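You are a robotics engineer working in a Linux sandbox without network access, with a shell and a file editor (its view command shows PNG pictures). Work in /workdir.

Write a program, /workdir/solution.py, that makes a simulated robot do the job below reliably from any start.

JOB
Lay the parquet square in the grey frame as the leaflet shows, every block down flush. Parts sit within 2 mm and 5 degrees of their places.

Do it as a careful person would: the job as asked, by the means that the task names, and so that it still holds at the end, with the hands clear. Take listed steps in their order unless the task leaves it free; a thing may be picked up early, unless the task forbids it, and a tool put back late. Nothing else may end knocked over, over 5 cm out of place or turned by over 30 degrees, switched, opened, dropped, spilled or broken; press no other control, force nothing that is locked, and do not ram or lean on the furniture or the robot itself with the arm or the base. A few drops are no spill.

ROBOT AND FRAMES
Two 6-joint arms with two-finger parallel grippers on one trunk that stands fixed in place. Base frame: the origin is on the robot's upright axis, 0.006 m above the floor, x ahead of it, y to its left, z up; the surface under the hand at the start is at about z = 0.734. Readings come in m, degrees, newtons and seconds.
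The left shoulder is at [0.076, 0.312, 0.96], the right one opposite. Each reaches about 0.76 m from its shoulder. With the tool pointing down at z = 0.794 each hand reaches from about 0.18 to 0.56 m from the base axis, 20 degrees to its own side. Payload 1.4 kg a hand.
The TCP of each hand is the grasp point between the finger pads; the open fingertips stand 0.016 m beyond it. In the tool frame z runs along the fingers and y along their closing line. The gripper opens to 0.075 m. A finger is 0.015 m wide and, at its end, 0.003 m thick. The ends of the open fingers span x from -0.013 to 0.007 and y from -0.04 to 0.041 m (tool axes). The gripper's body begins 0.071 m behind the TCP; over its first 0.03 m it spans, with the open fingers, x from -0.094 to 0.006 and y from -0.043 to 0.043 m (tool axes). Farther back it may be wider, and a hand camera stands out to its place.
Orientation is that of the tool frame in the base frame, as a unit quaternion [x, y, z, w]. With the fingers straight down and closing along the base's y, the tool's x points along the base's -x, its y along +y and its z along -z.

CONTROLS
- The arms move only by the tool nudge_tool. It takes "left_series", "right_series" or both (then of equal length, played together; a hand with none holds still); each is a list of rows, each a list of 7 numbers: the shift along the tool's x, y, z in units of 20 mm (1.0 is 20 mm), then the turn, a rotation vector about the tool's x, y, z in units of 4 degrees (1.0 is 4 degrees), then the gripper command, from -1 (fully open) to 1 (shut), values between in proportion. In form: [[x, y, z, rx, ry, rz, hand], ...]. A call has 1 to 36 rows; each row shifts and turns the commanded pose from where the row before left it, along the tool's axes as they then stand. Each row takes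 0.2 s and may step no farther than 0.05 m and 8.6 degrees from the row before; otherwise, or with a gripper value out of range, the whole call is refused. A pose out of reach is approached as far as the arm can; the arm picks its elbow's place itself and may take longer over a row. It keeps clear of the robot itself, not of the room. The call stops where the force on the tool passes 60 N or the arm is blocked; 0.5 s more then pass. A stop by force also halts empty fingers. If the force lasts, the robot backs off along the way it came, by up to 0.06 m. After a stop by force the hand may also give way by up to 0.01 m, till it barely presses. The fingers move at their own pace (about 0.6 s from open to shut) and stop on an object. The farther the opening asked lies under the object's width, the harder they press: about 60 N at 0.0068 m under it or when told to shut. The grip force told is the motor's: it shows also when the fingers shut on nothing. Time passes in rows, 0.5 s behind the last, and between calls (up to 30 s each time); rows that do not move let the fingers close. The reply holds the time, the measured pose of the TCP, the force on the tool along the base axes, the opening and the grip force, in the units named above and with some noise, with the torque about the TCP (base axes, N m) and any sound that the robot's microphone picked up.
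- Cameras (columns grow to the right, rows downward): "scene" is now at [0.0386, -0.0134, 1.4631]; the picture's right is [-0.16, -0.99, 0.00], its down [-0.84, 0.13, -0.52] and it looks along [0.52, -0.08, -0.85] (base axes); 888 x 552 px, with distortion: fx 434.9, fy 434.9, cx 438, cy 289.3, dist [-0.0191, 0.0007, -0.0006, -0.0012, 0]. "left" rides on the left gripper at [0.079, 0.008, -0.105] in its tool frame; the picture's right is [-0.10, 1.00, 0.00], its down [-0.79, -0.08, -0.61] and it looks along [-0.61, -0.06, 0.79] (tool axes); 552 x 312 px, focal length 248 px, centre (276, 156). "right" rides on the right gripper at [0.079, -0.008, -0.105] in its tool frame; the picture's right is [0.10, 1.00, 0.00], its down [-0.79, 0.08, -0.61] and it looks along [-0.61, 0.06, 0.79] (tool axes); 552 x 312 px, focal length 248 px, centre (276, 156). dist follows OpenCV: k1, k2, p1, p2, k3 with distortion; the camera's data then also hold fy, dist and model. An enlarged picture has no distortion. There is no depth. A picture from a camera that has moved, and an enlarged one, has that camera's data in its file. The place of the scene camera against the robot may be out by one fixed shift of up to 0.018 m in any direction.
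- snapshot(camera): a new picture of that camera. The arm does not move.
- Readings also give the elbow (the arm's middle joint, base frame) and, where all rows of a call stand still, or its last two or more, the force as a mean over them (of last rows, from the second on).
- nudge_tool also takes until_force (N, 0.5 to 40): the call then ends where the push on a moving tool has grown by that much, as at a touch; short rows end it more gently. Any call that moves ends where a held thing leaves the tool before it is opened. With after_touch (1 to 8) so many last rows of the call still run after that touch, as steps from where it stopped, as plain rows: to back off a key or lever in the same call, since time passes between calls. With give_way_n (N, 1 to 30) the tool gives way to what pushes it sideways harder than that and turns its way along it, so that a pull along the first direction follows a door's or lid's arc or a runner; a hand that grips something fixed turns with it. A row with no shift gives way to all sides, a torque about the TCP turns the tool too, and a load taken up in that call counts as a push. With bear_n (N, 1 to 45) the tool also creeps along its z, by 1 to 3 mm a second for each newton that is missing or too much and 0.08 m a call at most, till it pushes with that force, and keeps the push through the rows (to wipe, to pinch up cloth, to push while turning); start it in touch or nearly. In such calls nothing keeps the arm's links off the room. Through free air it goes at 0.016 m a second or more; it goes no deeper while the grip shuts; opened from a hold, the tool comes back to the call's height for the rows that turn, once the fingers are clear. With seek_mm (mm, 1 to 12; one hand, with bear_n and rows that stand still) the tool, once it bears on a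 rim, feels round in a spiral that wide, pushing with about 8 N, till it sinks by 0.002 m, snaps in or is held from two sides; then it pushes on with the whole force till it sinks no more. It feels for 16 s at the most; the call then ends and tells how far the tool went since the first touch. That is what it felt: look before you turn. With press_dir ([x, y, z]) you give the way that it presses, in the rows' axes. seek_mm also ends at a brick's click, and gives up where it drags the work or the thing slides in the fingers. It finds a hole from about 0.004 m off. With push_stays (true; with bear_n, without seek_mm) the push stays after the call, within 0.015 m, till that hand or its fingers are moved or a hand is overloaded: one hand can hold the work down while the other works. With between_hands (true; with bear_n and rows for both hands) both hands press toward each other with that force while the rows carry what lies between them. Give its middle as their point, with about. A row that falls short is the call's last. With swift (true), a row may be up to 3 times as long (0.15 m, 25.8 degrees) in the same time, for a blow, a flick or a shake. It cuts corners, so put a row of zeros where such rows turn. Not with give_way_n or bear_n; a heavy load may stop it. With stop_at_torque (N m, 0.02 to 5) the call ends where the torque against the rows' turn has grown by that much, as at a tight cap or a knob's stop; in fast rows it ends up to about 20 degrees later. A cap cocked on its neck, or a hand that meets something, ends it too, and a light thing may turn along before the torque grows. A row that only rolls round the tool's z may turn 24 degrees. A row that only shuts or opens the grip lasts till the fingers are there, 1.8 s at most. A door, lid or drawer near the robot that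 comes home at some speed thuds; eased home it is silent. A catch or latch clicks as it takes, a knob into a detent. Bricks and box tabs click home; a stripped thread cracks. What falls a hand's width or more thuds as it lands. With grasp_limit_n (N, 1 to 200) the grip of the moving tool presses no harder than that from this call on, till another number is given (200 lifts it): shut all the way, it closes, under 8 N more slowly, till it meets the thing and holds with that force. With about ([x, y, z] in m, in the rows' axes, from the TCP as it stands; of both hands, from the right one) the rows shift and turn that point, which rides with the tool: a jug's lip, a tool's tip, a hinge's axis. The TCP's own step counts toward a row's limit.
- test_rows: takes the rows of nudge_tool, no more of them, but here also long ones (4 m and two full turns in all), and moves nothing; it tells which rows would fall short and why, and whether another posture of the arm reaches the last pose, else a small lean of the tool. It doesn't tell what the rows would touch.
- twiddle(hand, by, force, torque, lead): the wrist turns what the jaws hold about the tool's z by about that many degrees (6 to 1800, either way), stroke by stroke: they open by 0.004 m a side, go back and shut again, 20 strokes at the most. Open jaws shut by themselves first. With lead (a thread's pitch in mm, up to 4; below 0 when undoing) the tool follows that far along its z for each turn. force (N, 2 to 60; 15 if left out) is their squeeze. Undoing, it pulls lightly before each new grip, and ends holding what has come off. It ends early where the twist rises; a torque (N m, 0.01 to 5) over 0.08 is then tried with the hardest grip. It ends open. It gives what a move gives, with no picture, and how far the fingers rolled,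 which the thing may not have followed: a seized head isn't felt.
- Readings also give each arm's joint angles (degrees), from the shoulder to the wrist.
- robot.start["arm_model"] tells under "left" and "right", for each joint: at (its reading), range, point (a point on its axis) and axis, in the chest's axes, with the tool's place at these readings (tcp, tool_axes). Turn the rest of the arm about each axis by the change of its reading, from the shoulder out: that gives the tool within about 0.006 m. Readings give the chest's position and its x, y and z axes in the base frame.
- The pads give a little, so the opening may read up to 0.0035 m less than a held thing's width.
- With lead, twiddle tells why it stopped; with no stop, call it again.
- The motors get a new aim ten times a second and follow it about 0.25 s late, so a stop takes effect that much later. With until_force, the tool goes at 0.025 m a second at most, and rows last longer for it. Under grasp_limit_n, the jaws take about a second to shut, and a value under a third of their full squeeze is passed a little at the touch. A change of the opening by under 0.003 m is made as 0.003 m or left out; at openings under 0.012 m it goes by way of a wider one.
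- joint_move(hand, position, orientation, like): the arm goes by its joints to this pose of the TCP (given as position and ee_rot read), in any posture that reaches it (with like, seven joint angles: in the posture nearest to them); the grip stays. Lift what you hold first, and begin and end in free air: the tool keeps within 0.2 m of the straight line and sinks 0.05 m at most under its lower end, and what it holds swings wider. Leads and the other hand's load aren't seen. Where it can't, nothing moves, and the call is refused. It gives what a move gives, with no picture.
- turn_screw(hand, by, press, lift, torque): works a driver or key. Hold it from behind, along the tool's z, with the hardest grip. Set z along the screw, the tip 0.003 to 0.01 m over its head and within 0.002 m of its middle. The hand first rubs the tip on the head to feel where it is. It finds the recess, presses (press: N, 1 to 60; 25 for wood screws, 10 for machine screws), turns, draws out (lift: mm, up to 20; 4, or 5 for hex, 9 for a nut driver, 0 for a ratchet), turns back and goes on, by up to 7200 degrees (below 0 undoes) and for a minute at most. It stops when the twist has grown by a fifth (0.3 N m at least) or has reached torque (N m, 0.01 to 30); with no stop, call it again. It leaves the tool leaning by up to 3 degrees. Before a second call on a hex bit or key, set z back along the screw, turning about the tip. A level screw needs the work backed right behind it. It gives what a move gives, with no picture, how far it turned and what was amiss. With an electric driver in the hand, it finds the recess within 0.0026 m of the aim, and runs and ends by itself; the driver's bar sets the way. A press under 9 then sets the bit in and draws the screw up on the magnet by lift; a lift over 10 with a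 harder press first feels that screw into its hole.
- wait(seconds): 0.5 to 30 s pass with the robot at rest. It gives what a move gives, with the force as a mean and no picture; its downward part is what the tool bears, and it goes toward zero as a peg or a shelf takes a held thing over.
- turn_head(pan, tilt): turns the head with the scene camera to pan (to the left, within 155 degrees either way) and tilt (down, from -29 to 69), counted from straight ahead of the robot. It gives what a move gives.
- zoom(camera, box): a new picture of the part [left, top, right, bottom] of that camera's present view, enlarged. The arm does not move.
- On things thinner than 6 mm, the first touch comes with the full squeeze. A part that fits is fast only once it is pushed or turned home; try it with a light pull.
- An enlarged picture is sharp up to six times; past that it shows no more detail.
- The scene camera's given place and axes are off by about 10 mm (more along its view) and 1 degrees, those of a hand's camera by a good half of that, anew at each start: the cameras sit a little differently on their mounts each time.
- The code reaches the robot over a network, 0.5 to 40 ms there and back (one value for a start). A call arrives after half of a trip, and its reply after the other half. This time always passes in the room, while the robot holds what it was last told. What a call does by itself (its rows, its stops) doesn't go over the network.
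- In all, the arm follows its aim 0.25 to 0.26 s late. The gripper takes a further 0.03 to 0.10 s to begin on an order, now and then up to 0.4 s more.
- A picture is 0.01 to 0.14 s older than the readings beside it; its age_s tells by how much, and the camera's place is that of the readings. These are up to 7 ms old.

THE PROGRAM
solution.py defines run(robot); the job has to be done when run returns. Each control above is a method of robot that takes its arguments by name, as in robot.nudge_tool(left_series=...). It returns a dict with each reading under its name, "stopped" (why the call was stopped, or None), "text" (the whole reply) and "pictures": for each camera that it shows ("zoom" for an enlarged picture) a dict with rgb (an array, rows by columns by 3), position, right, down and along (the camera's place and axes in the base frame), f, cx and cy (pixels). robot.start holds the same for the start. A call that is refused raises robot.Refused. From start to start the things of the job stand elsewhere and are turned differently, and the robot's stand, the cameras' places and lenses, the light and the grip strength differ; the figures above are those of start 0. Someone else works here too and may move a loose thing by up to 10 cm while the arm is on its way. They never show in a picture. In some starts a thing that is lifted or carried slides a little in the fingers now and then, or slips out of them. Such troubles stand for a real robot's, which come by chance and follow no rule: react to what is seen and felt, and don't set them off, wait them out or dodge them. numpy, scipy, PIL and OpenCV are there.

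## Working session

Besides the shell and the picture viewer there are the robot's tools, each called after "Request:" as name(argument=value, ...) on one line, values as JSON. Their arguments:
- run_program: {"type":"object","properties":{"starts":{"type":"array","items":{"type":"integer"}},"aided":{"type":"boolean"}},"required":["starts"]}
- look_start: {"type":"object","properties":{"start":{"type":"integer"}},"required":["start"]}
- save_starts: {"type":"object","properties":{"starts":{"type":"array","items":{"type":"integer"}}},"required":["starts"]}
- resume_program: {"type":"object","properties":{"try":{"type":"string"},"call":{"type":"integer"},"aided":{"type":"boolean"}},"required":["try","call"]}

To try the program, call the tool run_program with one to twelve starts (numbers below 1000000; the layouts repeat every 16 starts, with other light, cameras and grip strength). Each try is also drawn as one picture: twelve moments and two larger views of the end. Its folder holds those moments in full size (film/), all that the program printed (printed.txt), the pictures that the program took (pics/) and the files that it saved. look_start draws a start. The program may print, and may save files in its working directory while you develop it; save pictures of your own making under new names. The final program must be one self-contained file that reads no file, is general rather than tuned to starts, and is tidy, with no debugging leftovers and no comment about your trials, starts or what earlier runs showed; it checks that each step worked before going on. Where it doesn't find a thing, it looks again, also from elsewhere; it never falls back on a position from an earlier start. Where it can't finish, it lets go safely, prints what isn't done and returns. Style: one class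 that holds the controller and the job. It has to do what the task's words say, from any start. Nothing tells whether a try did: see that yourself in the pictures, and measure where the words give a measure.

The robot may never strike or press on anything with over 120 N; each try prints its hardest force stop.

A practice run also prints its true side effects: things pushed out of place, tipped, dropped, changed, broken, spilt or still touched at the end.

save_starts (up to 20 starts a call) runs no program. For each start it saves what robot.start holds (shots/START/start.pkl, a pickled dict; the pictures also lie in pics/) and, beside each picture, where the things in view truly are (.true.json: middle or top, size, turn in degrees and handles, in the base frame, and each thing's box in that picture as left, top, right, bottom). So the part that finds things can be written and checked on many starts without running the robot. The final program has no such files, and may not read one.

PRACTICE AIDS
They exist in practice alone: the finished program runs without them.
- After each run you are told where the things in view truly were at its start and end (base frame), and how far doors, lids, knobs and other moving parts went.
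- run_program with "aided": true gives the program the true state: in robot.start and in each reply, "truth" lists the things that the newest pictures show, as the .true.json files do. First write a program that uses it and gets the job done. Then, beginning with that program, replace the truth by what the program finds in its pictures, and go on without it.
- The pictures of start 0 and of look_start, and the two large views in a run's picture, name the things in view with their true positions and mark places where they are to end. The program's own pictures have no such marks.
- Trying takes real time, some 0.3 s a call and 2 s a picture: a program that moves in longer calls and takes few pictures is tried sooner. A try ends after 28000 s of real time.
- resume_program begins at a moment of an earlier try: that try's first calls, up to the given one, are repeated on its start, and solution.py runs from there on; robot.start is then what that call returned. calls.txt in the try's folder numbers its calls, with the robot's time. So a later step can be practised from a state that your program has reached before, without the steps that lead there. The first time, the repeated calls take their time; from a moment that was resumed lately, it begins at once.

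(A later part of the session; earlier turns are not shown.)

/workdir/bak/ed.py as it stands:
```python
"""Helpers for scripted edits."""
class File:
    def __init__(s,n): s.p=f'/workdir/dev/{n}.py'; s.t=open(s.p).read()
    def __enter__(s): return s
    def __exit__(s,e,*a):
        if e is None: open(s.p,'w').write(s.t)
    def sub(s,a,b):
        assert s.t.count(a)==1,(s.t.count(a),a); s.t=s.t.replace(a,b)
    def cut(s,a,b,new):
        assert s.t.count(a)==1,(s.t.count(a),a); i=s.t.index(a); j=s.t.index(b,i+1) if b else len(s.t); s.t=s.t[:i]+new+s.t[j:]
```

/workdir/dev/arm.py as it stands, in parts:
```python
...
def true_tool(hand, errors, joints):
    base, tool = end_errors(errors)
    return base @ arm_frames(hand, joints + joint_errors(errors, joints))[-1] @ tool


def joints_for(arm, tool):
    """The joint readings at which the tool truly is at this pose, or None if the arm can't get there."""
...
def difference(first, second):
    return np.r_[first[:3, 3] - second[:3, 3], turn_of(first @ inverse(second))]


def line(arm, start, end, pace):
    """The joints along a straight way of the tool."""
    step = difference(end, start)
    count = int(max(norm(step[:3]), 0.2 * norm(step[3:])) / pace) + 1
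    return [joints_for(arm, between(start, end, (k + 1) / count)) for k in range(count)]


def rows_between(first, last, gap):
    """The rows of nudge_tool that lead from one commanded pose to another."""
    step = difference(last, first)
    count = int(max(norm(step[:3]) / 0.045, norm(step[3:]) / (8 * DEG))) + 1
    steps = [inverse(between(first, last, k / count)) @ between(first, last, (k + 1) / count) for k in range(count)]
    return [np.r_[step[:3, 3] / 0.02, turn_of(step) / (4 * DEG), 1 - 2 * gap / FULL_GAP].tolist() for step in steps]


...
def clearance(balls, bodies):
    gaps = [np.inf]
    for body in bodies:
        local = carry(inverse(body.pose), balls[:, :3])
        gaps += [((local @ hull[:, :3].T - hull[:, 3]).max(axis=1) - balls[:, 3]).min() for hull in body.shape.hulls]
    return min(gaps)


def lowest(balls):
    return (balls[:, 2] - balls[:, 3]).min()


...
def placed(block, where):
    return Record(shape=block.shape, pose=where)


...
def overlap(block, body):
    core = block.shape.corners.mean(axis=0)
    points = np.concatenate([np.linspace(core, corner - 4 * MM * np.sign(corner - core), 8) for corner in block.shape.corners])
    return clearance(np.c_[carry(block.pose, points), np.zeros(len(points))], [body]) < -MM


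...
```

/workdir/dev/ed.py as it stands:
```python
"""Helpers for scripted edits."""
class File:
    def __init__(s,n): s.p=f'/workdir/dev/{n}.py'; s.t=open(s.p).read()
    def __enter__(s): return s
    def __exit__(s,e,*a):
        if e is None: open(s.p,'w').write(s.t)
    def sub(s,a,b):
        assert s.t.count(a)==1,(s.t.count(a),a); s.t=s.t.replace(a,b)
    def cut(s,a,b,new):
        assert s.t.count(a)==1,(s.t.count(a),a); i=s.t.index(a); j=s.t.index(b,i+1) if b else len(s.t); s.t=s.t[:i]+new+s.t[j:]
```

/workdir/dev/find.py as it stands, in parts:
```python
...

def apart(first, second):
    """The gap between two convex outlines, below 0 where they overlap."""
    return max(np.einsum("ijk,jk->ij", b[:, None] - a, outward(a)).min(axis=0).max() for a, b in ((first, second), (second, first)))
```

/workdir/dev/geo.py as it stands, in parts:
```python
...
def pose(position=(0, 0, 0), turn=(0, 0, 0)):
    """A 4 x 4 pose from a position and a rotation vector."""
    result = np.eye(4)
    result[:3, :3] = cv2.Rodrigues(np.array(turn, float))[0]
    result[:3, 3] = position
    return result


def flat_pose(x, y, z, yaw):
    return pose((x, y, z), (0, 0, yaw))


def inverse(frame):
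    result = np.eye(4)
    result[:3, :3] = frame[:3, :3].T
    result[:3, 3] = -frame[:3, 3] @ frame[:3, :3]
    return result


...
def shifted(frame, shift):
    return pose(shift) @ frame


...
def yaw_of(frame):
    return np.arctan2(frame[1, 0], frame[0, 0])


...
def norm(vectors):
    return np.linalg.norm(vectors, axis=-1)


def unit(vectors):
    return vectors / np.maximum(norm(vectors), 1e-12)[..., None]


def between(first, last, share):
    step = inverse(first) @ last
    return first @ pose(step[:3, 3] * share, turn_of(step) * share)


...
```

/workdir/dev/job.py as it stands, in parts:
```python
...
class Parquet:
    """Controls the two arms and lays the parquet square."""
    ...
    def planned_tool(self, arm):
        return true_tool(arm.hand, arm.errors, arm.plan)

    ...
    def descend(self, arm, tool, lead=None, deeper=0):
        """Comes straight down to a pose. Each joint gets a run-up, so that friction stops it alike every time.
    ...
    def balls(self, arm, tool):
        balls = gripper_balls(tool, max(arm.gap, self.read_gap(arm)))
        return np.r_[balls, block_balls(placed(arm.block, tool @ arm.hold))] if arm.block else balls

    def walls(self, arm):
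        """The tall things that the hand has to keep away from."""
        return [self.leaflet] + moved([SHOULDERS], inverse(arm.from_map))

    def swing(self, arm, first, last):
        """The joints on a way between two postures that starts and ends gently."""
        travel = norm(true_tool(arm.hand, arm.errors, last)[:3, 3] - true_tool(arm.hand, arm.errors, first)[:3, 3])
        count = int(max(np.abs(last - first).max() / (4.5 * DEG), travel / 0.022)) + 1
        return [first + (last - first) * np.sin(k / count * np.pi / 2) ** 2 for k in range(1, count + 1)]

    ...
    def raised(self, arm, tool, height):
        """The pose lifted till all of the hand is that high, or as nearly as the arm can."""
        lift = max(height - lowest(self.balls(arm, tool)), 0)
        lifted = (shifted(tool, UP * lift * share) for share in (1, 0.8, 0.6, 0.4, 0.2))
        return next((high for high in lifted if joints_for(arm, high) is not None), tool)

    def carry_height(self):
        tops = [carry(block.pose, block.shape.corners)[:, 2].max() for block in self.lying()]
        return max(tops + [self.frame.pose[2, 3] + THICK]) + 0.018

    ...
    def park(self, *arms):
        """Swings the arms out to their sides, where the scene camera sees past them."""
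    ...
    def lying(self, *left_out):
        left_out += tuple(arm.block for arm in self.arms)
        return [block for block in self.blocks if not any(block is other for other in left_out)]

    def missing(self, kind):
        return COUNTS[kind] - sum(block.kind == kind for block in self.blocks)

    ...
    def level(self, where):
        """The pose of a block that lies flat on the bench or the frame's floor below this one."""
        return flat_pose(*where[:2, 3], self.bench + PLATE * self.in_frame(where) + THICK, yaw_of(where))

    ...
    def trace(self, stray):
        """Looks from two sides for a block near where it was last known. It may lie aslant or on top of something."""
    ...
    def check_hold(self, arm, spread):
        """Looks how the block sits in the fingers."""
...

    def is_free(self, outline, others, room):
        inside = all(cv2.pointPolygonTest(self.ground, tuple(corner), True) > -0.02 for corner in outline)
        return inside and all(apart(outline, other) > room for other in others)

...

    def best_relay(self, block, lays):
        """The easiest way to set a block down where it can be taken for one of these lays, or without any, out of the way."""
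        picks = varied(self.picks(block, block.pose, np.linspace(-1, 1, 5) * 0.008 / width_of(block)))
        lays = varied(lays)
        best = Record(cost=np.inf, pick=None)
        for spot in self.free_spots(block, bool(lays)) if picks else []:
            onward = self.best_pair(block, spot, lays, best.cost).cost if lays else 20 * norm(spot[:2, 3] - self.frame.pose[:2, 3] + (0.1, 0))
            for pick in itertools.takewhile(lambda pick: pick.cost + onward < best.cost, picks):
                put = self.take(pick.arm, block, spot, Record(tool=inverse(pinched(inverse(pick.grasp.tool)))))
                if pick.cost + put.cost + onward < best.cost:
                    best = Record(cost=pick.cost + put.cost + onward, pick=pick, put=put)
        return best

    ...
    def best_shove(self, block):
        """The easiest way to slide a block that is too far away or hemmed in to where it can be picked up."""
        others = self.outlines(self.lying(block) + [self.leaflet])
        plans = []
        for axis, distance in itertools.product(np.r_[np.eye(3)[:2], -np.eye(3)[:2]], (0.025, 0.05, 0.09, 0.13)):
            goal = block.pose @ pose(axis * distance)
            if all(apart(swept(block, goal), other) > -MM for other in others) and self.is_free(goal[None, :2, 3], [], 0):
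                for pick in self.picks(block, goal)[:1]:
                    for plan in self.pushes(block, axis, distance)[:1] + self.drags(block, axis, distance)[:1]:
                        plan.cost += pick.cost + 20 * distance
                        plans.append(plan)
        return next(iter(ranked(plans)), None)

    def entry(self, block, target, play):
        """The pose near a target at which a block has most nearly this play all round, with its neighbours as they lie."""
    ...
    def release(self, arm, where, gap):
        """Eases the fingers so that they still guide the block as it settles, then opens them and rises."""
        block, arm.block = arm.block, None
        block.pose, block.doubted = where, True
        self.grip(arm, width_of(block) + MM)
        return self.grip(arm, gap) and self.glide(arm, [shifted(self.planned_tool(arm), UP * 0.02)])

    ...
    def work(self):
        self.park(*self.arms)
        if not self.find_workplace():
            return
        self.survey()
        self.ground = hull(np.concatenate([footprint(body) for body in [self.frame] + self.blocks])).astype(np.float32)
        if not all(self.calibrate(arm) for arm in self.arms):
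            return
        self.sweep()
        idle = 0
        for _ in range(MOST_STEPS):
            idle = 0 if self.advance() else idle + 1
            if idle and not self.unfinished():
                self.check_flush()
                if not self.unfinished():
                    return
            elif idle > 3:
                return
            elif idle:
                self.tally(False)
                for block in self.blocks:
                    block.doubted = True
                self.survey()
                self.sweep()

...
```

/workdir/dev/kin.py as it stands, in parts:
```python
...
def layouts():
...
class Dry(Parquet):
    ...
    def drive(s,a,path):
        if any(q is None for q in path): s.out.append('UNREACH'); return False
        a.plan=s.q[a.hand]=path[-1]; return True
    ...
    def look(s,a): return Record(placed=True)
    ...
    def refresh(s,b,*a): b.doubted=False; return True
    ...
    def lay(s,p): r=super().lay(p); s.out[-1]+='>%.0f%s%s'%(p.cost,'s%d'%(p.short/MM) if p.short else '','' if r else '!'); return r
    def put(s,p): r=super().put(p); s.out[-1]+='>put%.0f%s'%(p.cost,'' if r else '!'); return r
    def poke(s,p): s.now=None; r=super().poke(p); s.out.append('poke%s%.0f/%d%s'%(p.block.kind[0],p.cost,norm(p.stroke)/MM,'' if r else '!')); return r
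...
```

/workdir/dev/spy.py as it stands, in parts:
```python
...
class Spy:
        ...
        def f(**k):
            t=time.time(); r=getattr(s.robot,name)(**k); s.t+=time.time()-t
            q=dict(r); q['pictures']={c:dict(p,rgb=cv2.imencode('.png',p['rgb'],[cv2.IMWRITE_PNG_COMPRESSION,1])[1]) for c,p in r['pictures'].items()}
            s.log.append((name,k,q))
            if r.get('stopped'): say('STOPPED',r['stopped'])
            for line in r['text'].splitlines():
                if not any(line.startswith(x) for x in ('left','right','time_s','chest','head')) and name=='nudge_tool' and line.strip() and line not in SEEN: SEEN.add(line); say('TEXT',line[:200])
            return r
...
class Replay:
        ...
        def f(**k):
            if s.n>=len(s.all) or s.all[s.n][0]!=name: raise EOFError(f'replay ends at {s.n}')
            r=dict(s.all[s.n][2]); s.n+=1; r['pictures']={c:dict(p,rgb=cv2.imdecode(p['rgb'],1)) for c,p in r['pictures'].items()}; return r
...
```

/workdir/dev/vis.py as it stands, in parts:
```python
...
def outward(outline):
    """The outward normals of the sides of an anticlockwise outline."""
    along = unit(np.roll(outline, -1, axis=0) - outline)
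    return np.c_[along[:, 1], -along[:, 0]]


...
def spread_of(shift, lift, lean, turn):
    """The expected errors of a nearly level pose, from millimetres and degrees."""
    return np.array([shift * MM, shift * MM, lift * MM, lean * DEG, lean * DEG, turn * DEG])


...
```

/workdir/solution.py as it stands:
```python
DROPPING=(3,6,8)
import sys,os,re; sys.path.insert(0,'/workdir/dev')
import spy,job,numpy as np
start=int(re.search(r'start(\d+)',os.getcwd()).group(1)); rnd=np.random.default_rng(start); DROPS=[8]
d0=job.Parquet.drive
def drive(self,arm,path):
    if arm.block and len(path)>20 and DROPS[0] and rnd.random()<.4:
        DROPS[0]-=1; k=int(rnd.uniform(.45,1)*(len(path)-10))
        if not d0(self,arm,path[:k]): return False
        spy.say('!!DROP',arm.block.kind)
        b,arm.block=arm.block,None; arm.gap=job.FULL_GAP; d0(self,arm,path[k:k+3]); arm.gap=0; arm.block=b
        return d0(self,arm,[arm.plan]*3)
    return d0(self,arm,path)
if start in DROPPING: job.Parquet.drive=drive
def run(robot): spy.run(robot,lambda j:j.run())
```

View /workdir/tmp/z.png

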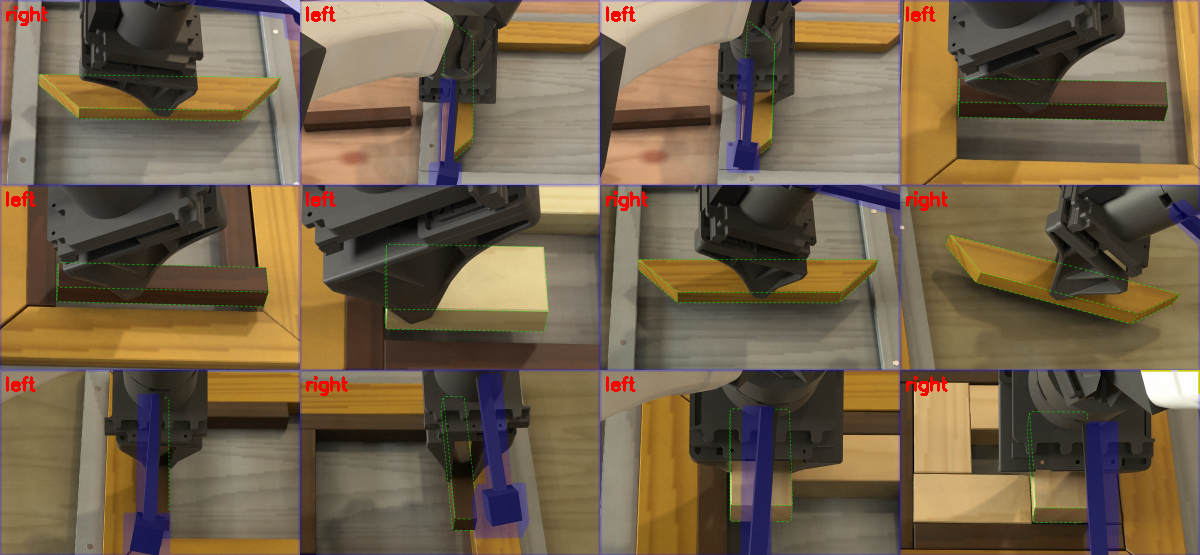

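```bash
cd /workdir/dev && python3 - <<'E'
from ed import File
with File('vis') as f:
    f.sub('(1, 15), (-125, -113)','(0, 14), (-125, -113)')
    f.sub('''    result = Record(motion=np.eye(4), support=0.0, count=0, error=spread, borne=np.zeros(0))
''','')
    f.sub('''        if not pairs:
            return result
''','''        if not pairs:
            return Record(motion=np.eye(4), support=0.0, count=0, borne=np.zeros(0))
''')
    f.cut('''    return Record(motion=pivot @ total @ inverse(pivot), support''','\n\ndef spread_of','''    return Record(motion=pivot @ total @ inverse(pivot), support=borne.mean(), count=borne.sum(),
                  covariance=np.linalg.inv(stiffness), edge=edge, borne=borne, contrast=at)
''')
with File('job') as f:
    f.cut('''    def swing(self, arm, first, last):''','''    def raised(''','''    def swing(self, arm, first, last):
        """The joints on a way between two postures that starts and ends gently."""
        travel = norm(true_tool(arm.hand, arm.errors, last)[:3, 3] - true_tool(arm.hand, arm.errors, first)[:3, 3])
        return eased(first, last, int(max(np.abs(last - first).max() / (4.5 * DEG), travel / 0.022)) + 1)

    def keel(self, arm, tool):
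        """The point under the held block's middle, or else under the tool, that is as low as their lowest part."""
        return np.r_[(tool @ arm.hold if arm.block else tool)[:2, 3], lowest(self.balls(arm, tool))]

    def route(self, arm, stops):
        """A path through these poses, and how clear of the walls it stays.

        It keeps their height and carries a block along straight lines, so that one that slips falls on the bench.
        """
        path, room = [], np.inf
        for first, last in zip(stops, stops[1:]):
            ends = joints_for(arm, first), joints_for(arm, last)
            if any(joints is None for joints in ends):
                return None, -np.inf
            steps = self.swing(arm, *ends)
            for joints, point in zip(steps, eased(self.keel(arm, first), self.keel(arm, last), len(steps))):
                tool = true_tool(arm.hand, arm.errors, joints)
                shift = point - self.keel(arm, tool)
                tool = toward(arm, toward(arm, tool, shift * UP), shift * (1 - UP) * bool(arm.block))
                path.append(joints_for(arm, tool))
                room = min(room, clearance(self.balls(arm, tool), self.walls(arm)))
        return path, room

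''')
    f.cut('''    def raised(self, arm, tool, height):''','''    def carry_height(''','')
    f.sub('''        first, last = (self.raised(arm, end, self.carry_height() + (0.08 if high else 0)) for end in (start, tool))
''','''        height = self.carry_height() + (0.08 if high else 0)
        first, last = (toward(arm, end, UP * max(height - self.keel(arm, end)[2], 0)) for end in (start, tool))
''')
    f.sub('''            stops = [first] + [shifted(end, (by, 0, 0)) for end, by in ((first, out), (last, back)) if by] + [last]
            path, room = self.route(arm, stops)
''','''            stops = [shifted(end, (by, 0, 0)) for end, by in ((first, out), (last, back)) if by]
            if arm.block and not self.is_free([self.keel(arm, stop)[:2] for stop in stops], [], 0):
                continue
            path, room = self.route(arm, [first] + stops + [last])
''')
    f.sub('''    def descend(self, arm, tool, lead=None, deeper=0):''','''    def descend(self, arm, tool, lead=None, onward=()):''')
    f.sub('''What it misses by in free air is made up for the next time. Going deeper, the hand may touch something.''',
          '''What it misses by in free air is made up for the next time. On the onward shifts, the hand may touch something.''')
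    f.sub('''        if deeper:
            return self.drive(arm, path + line(arm, tool, shifted(tool, -UP * deeper), 4 * MM))
''','''        if onward:
            return self.drive(arm, path + lines(arm, [tool] + [shifted(tool, shift) for shift in onward], 4 * MM))
''')
    f.sub('''        starts = [self.planned_tool(arm)] + tools
        return self.drive(arm, [joints for start, tool in zip(starts, tools) for joints in line(arm, start, tool, pace)])
''','''        return self.drive(arm, lines(arm, [self.planned_tool(arm)] + tools, pace))
''')
    f.sub('''line(arm, start, first, 0.01) + best + line(arm, last, tool, 0.012)''','''lines(arm, [start, first], 0.01) + best + lines(arm, [last, tool], 0.012)''')
    f.sub('''shifted(tool, UP * MM), deeper=MM)''','''shifted(tool, UP * MM), onward=[-UP * MM])''')
    f.sub('''        return self.descend(arm, shifted(plan.pose, UP * 0.012) @ inverse(arm.hold), deeper=0.012) and self.release(arm, plan.pose, plan.gap)
''','''        above = shifted(plan.pose, UP * 0.012) @ inverse(arm.hold)
        return self.descend(arm, above, onward=[-UP * 0.012]) and self.release(arm, plan.pose, plan.gap)
''')
    f.sub('''shifted(plan.start, UP * MM), deeper=MM)''','''shifted(plan.start, UP * MM), onward=[-UP * MM])''')
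    f.sub('''# The tries to get a block in, in millimetres: the play sought, a shift along the block, and how much deeper to push.
ATTEMPTS = [(0.5, 0, 0.5), (0.9, 0, 3), (1.4, 0, 6), (1.8, 1.2, 6), (1.8, -1.2, 6), (2.5, 0, 9)]
''','''# The tries to get a block in, in millimetres: the play sought, how much deeper to push, and how widely to feel about.
ATTEMPTS = [(0.5, 0.5, 0), (0.9, 3, 0), (1.4, 4, 3.5), (1.8, 6, -5), (2.5, 8, 6.5)]
FEEL = np.array([(0, 0), (1, 0), (-1, 0), (0, 1), (0, -1), (0.7, 0.7), (-0.7, -0.7), (-0.7, 0.7), (0.7, -0.7), (0, 0)])
''')
    f.sub('''it is tried again with more play and a firmer push.''','''it is tried again with more play, a firmer push and some feeling about.''')
    f.sub('''for play, along, push in np''','''for play, push, radius in np''')
    f.sub('''            seated = entry @ pose((along, 0, 0)) @ inverse(arm.hold)
''','''            seated = entry @ inverse(arm.hold)
''')
    f.sub('''            if not (self.descend(arm, shifted(seated, UP * (THICK - 3 * MM)), deeper=depth) and self.check_hold(arm, spread_of(1, 2, 2, 0.5))):
''','''            onward = [entry[:3, :2] @ step * radius - UP * depth for step in (FEEL if radius else FEEL[:1])]
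            if not (self.descend(arm, shifted(seated, UP * (THICK - 3 * MM)), onward=onward) and self.check_hold(arm, spread_of(1, 2, 2, 0.5))):
''')
    f.sub('''    def refresh(self, block, views, *spreads):''','''    def refresh(self, block, views, *spreads, best=0.65):''')
    f.sub('''        guess, best = placed(block, block.pose), 0.65
        block.doubted = True
''','''        guess, block.doubted = placed(block, block.pose), True
''')
    f.sub('''SLIP * (2, 1, 2.5, 1.5, 3, 1.5))''','''SLIP * (2, 1, 2.5, 1.5, 3, 1.5), best=0.5)''')
    f.sub('''                return [self.look(plan.arm)]
''','''                return [view for view in [self.look(plan.arm)] if view.placed]
''')
with File('arm') as f:
    f.cut('''def line(arm, start, end, pace):''','''def rows_between(''','''def lines(arm, tools, pace):
    """The joints along straight ways of the tool through these poses."""
    path = []
    for first, last in zip(tools, tools[1:]):
        step = difference(last, first)
        count = int(max(norm(step[:3]), 0.2 * norm(step[3:])) / pace) + 1
        path += [joints_for(arm, between(first, last, (k + 1) / count)) for k in range(count)]
    return path


def eased(first, last, count):
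    return [first + (last - first) * np.sin(k / count * np.pi / 2) ** 2 for k in range(1, count + 1)]


def toward(arm, tool, shift):
    """The pose shifted that far, or as nearly as the arm can."""
    tools = (shifted(tool, shift * share) for share in np.linspace(1, 0.1, 10))
    return next((other for other in tools if joints_for(arm, other) is not None), tool)


''')
E
cd .. && time python3 dev/kin.py 1 0 3 7 11 13 14
```

```text
Traceback (most recent call last):
  File "/workdir/dev/kin.py", line 46, in <module>
    t=time.time(); j=Dry(L[k],seed*(k+1)); n=len(j.blocks); j.work(); print(k,n,j.unfinished(),'%.0fs'%(time.time()-t),' '.join(j.out[:30]),flush=True)
                                                            ~~~~~~^^
  File "/workdir/dev/job.py", line 765, in work
    idle = 0 if self.advance() else idle + 1
                ~~~~~~~~~~~~^^
  File "/workdir/dev/job.py", line 751, in advance
    return self.fill(kind, slots)
           ~~~~~~~~~^^^^^^^^^^^^^
  File "/workdir/dev/job.py", line 736, in fill
    self.tally(self.pick(pair.pick) and self.lay(pair.lay))
                                        ~~~~~~~~^^^^^^^^^^
  File "/workdir/dev/kin.py", line 40, in lay
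    def lay(s,p): r=super().lay(p); s.out[-1]+='>%.0f%s%s'%(p.cost,'s%d'%(p.short/MM) if p.short else '','' if r else '!'); return r
                    ~~~~~~~~~~~^^^
  File "/workdir/dev/job.py", line 635, in lay
    if not (self.travel(arm, shifted(target, UP * (THICK + 8 * MM)) @ inverse(arm.hold)) and self.check_hold(arm, SLIP)):
                                                                                             ~~~~~~~~~~~~~~~^^^^^^^^^^^
  File "/workdir/dev/job.py", line 425, in check_hold
    self.refresh(block, views + self.close_up(block, 0.03), spread, SLIP * (2, 1, 2.5, 1.5, 3, 1.5), best=0.5)
    ~~~~~~~~~~~~^^^^^^^^^^^^^^^^^^^^^^^^^^^^^^^^^^^^^^^^^^^^^^^^^^^^^^^^^^^^^^^^^^^^^^^^^^^^^^^^^^^^^^^^^^^^^^
TypeError: Dry.refresh() got an unexpected keyword argument 'best'

real	0m1.110s
user	0m1.254s
sys	0m0.048s
```

```bash
cd /workdir/dev && python3 - <<'E'
from ed import File
with File('job') as f:
    f.sub('''        self.strays.append(block)
''','''        self.strays.insert(0, block)
        block.doubted = True
''')
    f.sub('''        while self.strays:
            self.trace(self.strays.pop())
            self.park(*self.arms)
''','''        for stray in self.strays:
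            if stray.doubted and self.missing(stray.kind):
                self.trace(stray)
                self.park(*self.arms)
            stray.doubted = False
''')
    f.sub('''if self.strays or any(block.doubted for block in self.blocks):''','''if any(block.doubted for block in self.blocks + self.strays):''')
    f.sub('''                for block in self.blocks:
                    block.doubted = True''','''                for block in self.blocks + self.strays:
                    block.doubted = True''')
with File('kin') as f:
    f.sub('def refresh(s,b,*a):','def refresh(s,b,*a,**k):')
    f.sub('''        a.plan=s.q[a.hand]=path[-1]; return True''','''        if a.block:
            P=np.array([(true_tool(a.hand,a.errors,q)@a.hold)[:3,3] for q in [a.plan]+path]); s.edge=min(s.edge,min(cv2.pointPolygonTest(s.ground,tuple(p[:2]),True) for p in P)); s.fast=max(s.fast,norm(np.diff(P,axis=0)).max())
        s.jump=max(s.jump,np.abs(np.diff([a.plan]+path,axis=0)).max())
        a.plan=s.q[a.hand]=path[-1]; return True
    edge=1; fast=0; jump=0''')
    f.sub("""'%.0fs'%(time.time()-t),""","""'%.0fs edge%.0f fast%.0f jump%.0f'%(time.time()-t,j.edge/MM,j.fast/MM,j.jump/DEG),""")
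with File('spy') as f:
    f.sub('def refresh(self,block,views,*a):','def refresh(self,block,views,*a,**k):')
    f.sub('r=rf(self,block,views,*a)','r=rf(self,block,views,*a,**k)')
E
cd .. && (python3 dev/kin.py 1 0 1 2 3 4 5 6 7 > tmp/o1.txt & python3 dev/kin.py 1 8 9 10 11 12 13 14 15 > tmp/o2.txt; wait; cat tmp/o1.txt tmp/o2.txt)
```

```text
0 13 {} 5s edge19 fast36 jump7 Or0>7s108 pokeo2/107 Ol0>1 Or0>0 Or0>1 Wl0>8s84 pokew2/83 Wl2>1 Wl0>5 Wl0>1 Ml0>2 Ml0>9s36 pokem2/35 Ml0>2 Ml0>2 Cl0>2
1 13 {} 16s edge11 fast39 jump7 Or0>3 Or0>0 Or0>0 Or0>0 pokew6/129 Wl1>put0 Wr0>0 Wl0>6 Wl3>put0 Wr0>0 Wl6>put0 Wr0>0 Mr0>0 Mr0>0 Ml0>put0 Mr0>0 Ml0>put0 Mr0>0 Cr4>put0 Cr0>0
2 13 {} 46s edge19 fast35 jump7 Or0>11s120 pokeo1/119 Or0>1 pokeo2/25 pokeo1/25 pokeo1/25 pokeo1/25 pokeo1/25 Or1>put0 Ol0>0 Ol0>1 Wl0>2 Wl0>2 Wl0>0 Wl0>0 Ml0>2 Ml0>0 Ml0>0 Ml0>0 Cl0>0
3 13 {} 9s edge-5 fast35 jump7 Or0>0 Or0>0 Or0>1 Or0>0 Wl0>8s108 pokew2/107 Wl0>2 Wl0>2 Wl0>put0 Wr0>0 Mr0>0 Ml1>4 Mr0>0 Ml0>put0 Mr0>0 Cl4>put0 Cr0>0
4 13 {} 7s edge19 fast37 jump7 Or0>6s84 pokeo2/83 Or0>put0 Or0>1 Or0>0 Or1>1 Wl0>8s84 pokew2/83 Wl0>1 Wr0>1 Wl0>1 Ml0>2 Mr0>2 Mr0>0 Ml0>1 Cl0>3
5 13 {} 7s edge-5 fast35 jump8 Or0>3 Or0>put0 Or0>0 Or0>1 Or0>0 Wl0>8s108 pokew2/107 Wl0>1 Wl0>2 Wl1>put0 Wr0>0 Ml0>3 Mr0>1 Ml0>2 Mr0>0 Cr0>1
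6 13 {} 7s edge9 fast36 jump7 Or0>put0 Or0>0 Or0>1 Or0>0 Or0>0 Wl0>1 Wl0>2 Wr0>0 Wr0>3 Ml0>3 Ml0>2 Mr0>0 Mr0>0 Cr1>2
7 13 {} 5s edge19 fast36 jump8 Or0>6s84 pokeo2/83 Or0>1 Or0>0 Or0>0 Wl0>3 Wl0>0 Wl1>6 Wl0>1 Ml0>1 Mr0>1 Ml0>3 Mr0>0 Cr0>1
8 13 {} 6s edge2 fast34 jump7 Or0>8s120 pokeo2/119 Or0>1 Or1>put0 Ol1>0 Or0>0 Wl0>1 Wl0>1 Wl0>0 Wl0>0 Ml1>2 Ml0>1 Ml0>0 Ml1>1 Cl0>0
9 13 {} 11s edge13 fast34 jump8 Or0>3 Or0>put0 Ol0>0 Or0>0 Or0>0 Wl0>0 Wl0>0 Wl0>0 Wl4>put0 Wl0>0 Ml0>0 Ml0>0 Ml1>1 Ml3>put0 Ml0>0 Cl0>0
10 13 {} 5s edge19 fast34 jump7 Or1>7s84 pokeo1/83 Or0>0 Or0>2 Or0>0 Wl0>1 Wl0>0 Wl0>0 Wl0>0 Ml0>0 Ml0>3 Ml0>0 Ml0>0 Cl0>0
11 13 {} 23s edge-2 fast40 jump7 Or0>7s120 pokeo2/119 pokeo2/25 pokeo1/25 pokeo1/25 Or0>put0 Or0>2 Or0>0 Or0>1 Wl0>9s108 pokew2/107 Wl0>2 Wl3>put0 Wr0>1 Wl0>2 Ml4>put0 Mr0>3 Ml0>4 Ml0>3 Ml0>put0 Mr0>0 Cr0>1
12 13 {} 6s edge13 fast35 jump7 Or0>0 Or0>0 Or0>0 Or0>0 Wr0>1 Wl0>1 Wl0>1 Wl4>put0 Wr0>0 Ml0>2 Ml0>1 Mr0>1 Mr0>1 Cr0>0
13 13 {} 6s edge19 fast35 jump15 Or0>7s72 pokeo2/71 Or0>put0 Ol0>0 Or0>0 Ol3>4 Wl1>2 Wl0>0 Wl0>1 Wl1>0 Mr0>1 Ml0>0 Ml0>1 Ml0>0 Cl0>2
14 13 {} 6s edge19 fast36 jump8 Or0>4 Or0>put0 Ol0>0 Or0>1 Or0>0 Wl0>1 Wl0>3 Wl0>0 Wl0>0 Ml0>0 Mr0>2 Mr0>0 Ml0>2 Cl0>1
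15 13 {} 7s edge-5 fast34 jump7 Or0>7s108 pokeo2/107 Ol1>1 Or0>0 Or1>put0 Or0>0 Wl0>8s108 pokew2/107 Wl0>1 Wl1>put0 Wr0>1 Wl0>1 Mr0>3 Ml0>2 Ml0>2 Mr0>2 Cr1>1
```

```bash
cd /workdir/dev && python3 - <<'E'
from ed import File
with File('vis') as f:
    f.sub('''    along = unit(np.roll(outline, -1, axis=0) - outline)
    return np.c_[along[:, 1], -along[:, 0]]
''','''    return unit(np.roll(outline, -1, axis=-2) - outline)[..., ::-1] * (1, -1)
''')
with File('find') as f:
    f.cut('def apart(first, second):',None,'''def beyond(points, outline):
    """How far each point lies outside each side of a convex outline."""
    normals = outward(outline)
    return points @ np.swapaxes(normals, -1, -2) - np.sum(normals * outline, axis=-1)[..., None, :]


def apart(first, second):
    """The gap between two convex outlines, below 0 where they overlap."""
    return np.maximum(*(beyond(a, b).min(axis=-2).max(axis=-1) for a, b in ((first, second), (second, first))))
''')
with File('job') as f:
    f.cut('    def is_free(self','    def best_relay(','''    def on_ground(self, points):
        """Whether points lie in or just beside the area that the things took up at first."""
        return beyond(points, self.ground).max(axis=-1) < 0.02

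    def free_spots(self, block, in_frame):
        """Poses of all sorts at which a block would lie clear of everything else."""
        spots = self.random.uniform((*self.ground.min(axis=0), -np.pi), (*self.ground.max(axis=0), np.pi), (150000, 3))
        outlines = spots[:, None, :2] + block.shape.outline @ Rotation.from_rotvec(-spots * UP).as_matrix()[:, :2, :2]
        free = np.flatnonzero(self.on_ground(outlines).all(axis=1))
        for other in self.outlines(self.lying(block) + [self.leaflet] + ([] if in_frame else [self.frame])):
            free = free[apart(outlines[free], other) > 0.01]
        unlike = np.unique(np.floor(spots[free] / (0.04, 0.04, 15 * DEG)), axis=0, return_index=True)[1]
        return [self.level(flat_pose(x, y, 0, yaw)) for x, y, yaw in self.random.permutation(spots[free[unlike]])[:600]]

''')
    f.sub('''if arm.block and not self.is_free([self.keel(arm, stop)[:2] for stop in stops], [], 0):''','''if arm.block and not all(self.on_ground(self.keel(arm, stop)[:2]) for stop in stops):''')
    f.sub('''self.is_free(goal[None, :2, 3], [], 0)''','''self.on_ground(goal[:2, 3])''')
    f.sub('''self.blocks])).astype(np.float32)''','''self.blocks]))''')
with File('kin') as f:
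    f.sub('cv2.pointPolygonTest(s.ground,','cv2.pointPolygonTest(s.ground.astype(np.float32),')
    f.sub("s.out[-1]+='>put%.0f%s'%(p.cost,","s.out[-1]+='>put%s%.0f%s'%('(%d,%d,%d)'%(*(inverse(s.frame.pose)@p.pose)[:2,3]/MM,yaw_of(p.pose)/DEG) if p.block.kind=='oak' else '',p.cost,")
E
cd .. && (for s in 1 2 3 4; do python3 dev/kin.py $s 2 13; done > tmp/o1.txt & for s in 1 2 3 4; do python3 dev/kin.py $s 11 8; done > tmp/o2.txt; wait; cat tmp/o1.txt tmp/o2.txt | cut -c1-170)
```

```text
2 13 {} 5s edge19 fast35 jump7 Or0>11s120 pokeo1/119 Or0>1 Or1>put(-36,16,-118)0 Ol0>0 Ol0>1 Wl0>2 Wl0>2 Wl0>0 Wl0>0 Ml0>2 Ml0>0 Ml0>0 Ml0>0 Cl0>0
13 13 {} 5s edge19 fast35 jump15 Or0>7s72 pokeo2/71 Or0>put(-29,-12,-47)0 Ol0>0 Or0>0 Ol3>4 Wl1>2 Wl0>0 Wl0>1 Wl1>0 Mr0>1 Ml0>0 Ml0>1 Ml0>0 Cl0>2
2 13 {} 4s edge19 fast39 jump10 Or0>13s120 pokeo1/119 Or0>2 Ol1>4 Ol1>3 Wl0>1 Wl1>1 Wl0>0 Wl1>2 Ml0>0 Ml0>0 Ml0>1 Ml1>0 Cl0>0
13 13 {} 5s edge10 fast35 jump21 Or0>5 Or0>0 Or0>put(-177,-12,-87)0 Ol0>0 Ol2>4 Wl0>1 Wl0>1 Wl0>0 Wl1>0 Mr0>1 Ml0>0 Ml0>0 Ml0>0 Cl1>1
2 13 {} 4s edge19 fast39 jump13 Or0>11s120 pokeo1/119 Or0>1 Ol1>2 Ol1>4 Wl1>1 Wl0>0 Wl0>0 Wl0>2 Ml0>2 Ml0>0 Ml1>0 Ml0>0 Cl0>0
13 13 {} 5s edge10 fast35 jump15 Or0>7s84 pokeo2/83 Or0>0 Or0>put(-177,-12,-87)0 Ol0>0 Ol2>4 Wl0>1 Wl0>0 Wl0>1 Wl1>0 Mr0>1 Ml0>0 Ml0>1 Ml0>0 Cl1>1
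2 13 {} 4s edge19 fast39 jump12 Or0>12s120 pokeo1/119 Or0>1 Ol1>3 Ol1>4 Wl1>1 Wl0>0 Wl0>0 Wl0>2 Ml0>0 Ml0>0 Ml0>1 Ml1>0 Cl0>0
13 13 {} 6s edge10 fast35 jump8 Or0>6 Or0>0 Or0>put(-177,-12,-87)0 Ol0>0 Or0>put(-65,-276,107)0 Or0>0 Wl0>1 Wl0>1 Wl1>0 Wl0>0 Mr0>1 Ml0>0 Ml0>0 Ml0>0 Cl1>1
11 13 {} 9s edge2 fast40 jump8 Or0>7s120 pokeo2/119 Or1>put(-183,3,-85)0 Ol0>2 Or0>0 Or0>1 Wl0>9s108 pokew2/107 Wl0>2 Wl3>put0 Wr0>1 Wl0>2 Ml4>put0 Mr0>3 Ml0>4 Ml0>3 Ml0>
8 13 {} 5s edge12 fast34 jump7 Or0>8s120 pokeo2/119 Or0>1 Or1>put(-181,108,-78)0 Ol0>0 Or0>0 Wl0>1 Wl0>1 Wl0>0 Wl0>0 Ml1>2 Ml0>1 Ml0>0 Ml1>1 Cl0>0
11 13 {} 12s edge-10 fast37 jump13 Or0>7s120 pokeo2/119 Or1>put(-183,3,-85)0 Ol0>2 Or0>1 Or0>1 Wl1>11s108 pokew2/107 Wl0>2 Wl0>put0 Wr0>1 Wl0>3 Ml1>put0 pokem4/89 Ml0>put
8 13 {} 5s edge4 fast34 jump7 Or0>7s120 pokeo2/119 Or0>0 Or1>put(-181,8,-75)0 Ol0>0 Or0>0 Wl0>1 Wl0>2 Wl0>0 Wl0>0 Ml0>1 Ml0>1 Ml1>0 Ml1>1 Cl0>0
11 13 {} 9s edge7 fast40 jump7 Or0>7s120 pokeo2/119 Or1>put(-184,-62,-86)0 Ol0>2 Or0>0 Or0>1 Wl0>10s108 pokew2/107 Wl0>2 Wl3>put0 Wr0>1 Wl0>2 Ml4>put0 Mr0>2 Ml0>4 Ml0>3 M
8 13 {} 5s edge1 fast36 jump8 Or0>8s120 pokeo2/119 Or0>1 Or1>put(-190,87,-72)0 Ol0>0 Or0>0 Wl0>1 Wl0>1 Wl0>0 Wl0>0 Ml1>1 Ml0>1 Ml0>0 Ml1>0 Cl0>0
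11 13 {} 9s edge3 fast40 jump8 Or0>7s120 pokeo2/119 Or1>put(-179,-33,-88)0 Ol0>2 Or0>0 Or0>1 Wl0>9s108 pokew2/107 Wl0>2 Wl3>put0 Wr0>1 Wl0>2 Ml4>put0 Mr0>3 Ml0>3 Ml0>3 Ml
8 13 {} 5s edge1 fast36 jump7 Or0>7s120 pokeo2/119 Or0>0 Or1>put(-186,42,-73)0 Ol0>0 Or0>0 Wl0>1 Wl0>1 Wl0>0 Wl0>0 Ml0>1 Ml0>1 Ml1>1 Ml1>1 Cl0>0
```

```bash
cd /workdir && cat > tmp/k4.py <<'E'
import sys; sys.path.insert(0,'/workdir/dev')
from kin import *
class D2(Dry):
    def drive(s,a,path):
        if all(q is not None for q in path):
            d=np.abs(np.diff([a.plan]+path,axis=0)); k=d.max(1).argmax()
            if d.max()>11*DEG:
                print(a.hand,a.block and a.block.kind,k,len(path))
                for q in path[max(k-3,0):k+3]: print((q/DEG).round(),(true_tool(a.hand,a.errors,q)[:3,3]/MM).round())
        return super().drive(a,path)
L=layouts()
for seed,k in ((2,13),(3,2),(2,11)): D2(L[k],seed*(k+1)).work()
E
python3 tmp/k4.py
```

```text
left oak 34 66
[-42.  59.  26.  81.   6. -16.] [410. -51. 924.]
[-40.  58.  28.  80.   8. -22.] [414. -50. 922.]
[-38.  64.  17.  84.  10. -29.] [424. -54. 919.]
[-36.  54.  38.  73.  12. -35.] [423. -42. 914.]
[-34.  49.  50.  67.  14. -41.] [421. -31. 909.]
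[-32.  45.  59.  62.  16. -47.] [419. -20. 902.]
left oak 30 63
[-39.  58.  25.  87.  -3.  -4.] [439.  11. 926.]
[-37.  56.  29.  85.  -1. -12.] [441.  14. 928.]
[-35.  53.  36.  81.   2. -19.] [443.  20. 928.]
[-32.  46.  48.  75.   4. -25.] [441.  34. 926.]
[-30.  41.  59.  69.   6. -31.] [438.  48. 923.]
[-27.  37.  68.  65.   8. -37.] [434.  62. 919.]
right maple 16 63
[ 56.  69.  39.  60.  27. -93.] [473.  79. 828.]
[ 56.  71.  34.  63.  26. -89.] [476.  75. 830.]
[ 55.  73.  28.  67.  25. -84.] [479.  71. 832.]
[ 54.  79.  15.  75.  23. -79.] [482.  66. 835.]
[ 52.  78.  17.  74.  22. -74.] [485.  54. 837.]
[ 50.  74.  22.  72.  20. -69.] [488.  41. 839.]
```

```bash
cd /workdir/dev && python3 - <<'E'
from ed import File
with File('geo') as f:
    f.sub('[-140, -88, 14,','[-140, -88, 22,')
with File('arm') as f:
    f.sub('(3, 3, 22, 3, 3, 3)','(3, 3, 14, 3, 3, 3)')
E
cd .. && python3 tmp/k4.py; cat > tmp/sol_bias.py <<'E'
import sys,os,re; sys.path.insert(0,'/workdir/dev')
import spy,job,numpy as np
start=int(re.search(r'start(\d+)',os.getcwd()).group(1)); rnd=np.random.default_rng(start); B={}
e0=job.Parquet.entry; l0=job.Parquet.lay
def lay(self,plan):
    a=rnd.uniform(0,6.28); B[0]=np.array([np.cos(a),np.sin(a),0])*.0025; return l0(self,plan)
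def entry(self,block,target,play): return job.shifted(e0(self,block,target,play),B[0])
if start in BIASED: job.Parquet.entry=entry; job.Parquet.lay=lay
def run(robot): spy.run(robot,lambda j:j.run())
E
(echo "BIASED=(7,10)"; cat tmp/sol_bias.py) > solution.py
```

```text
left oak 35 66
[-40.  58.  28.  80.   8. -22.] [414. -50. 922.]
[-38.  56.  33.  77.  10. -29.] [419. -47. 919.]
[-36.  54.  38.  73.  12. -35.] [423. -42. 914.]
[-34.  49.  50.  67.  14. -41.] [421. -31. 909.]
[-32.  45.  59.  62.  16. -47.] [419. -20. 902.]
[-31.  42.  67.  58.  18. -53.] [416. -10. 895.]
left oak 30 63
[-39.  58.  25.  87.  -3.  -4.] [439.  11. 926.]
[-37.  56.  29.  85.  -1. -12.] [441.  14. 928.]
[-35.  53.  36.  81.   2. -19.] [443.  20. 928.]
[-32.  46.  48.  75.   4. -25.] [441.  34. 926.]
[-30.  41.  59.  69.   6. -31.] [438.  48. 923.]
[-27.  37.  68.  65.   8. -37.] [434.  62. 919.]
```

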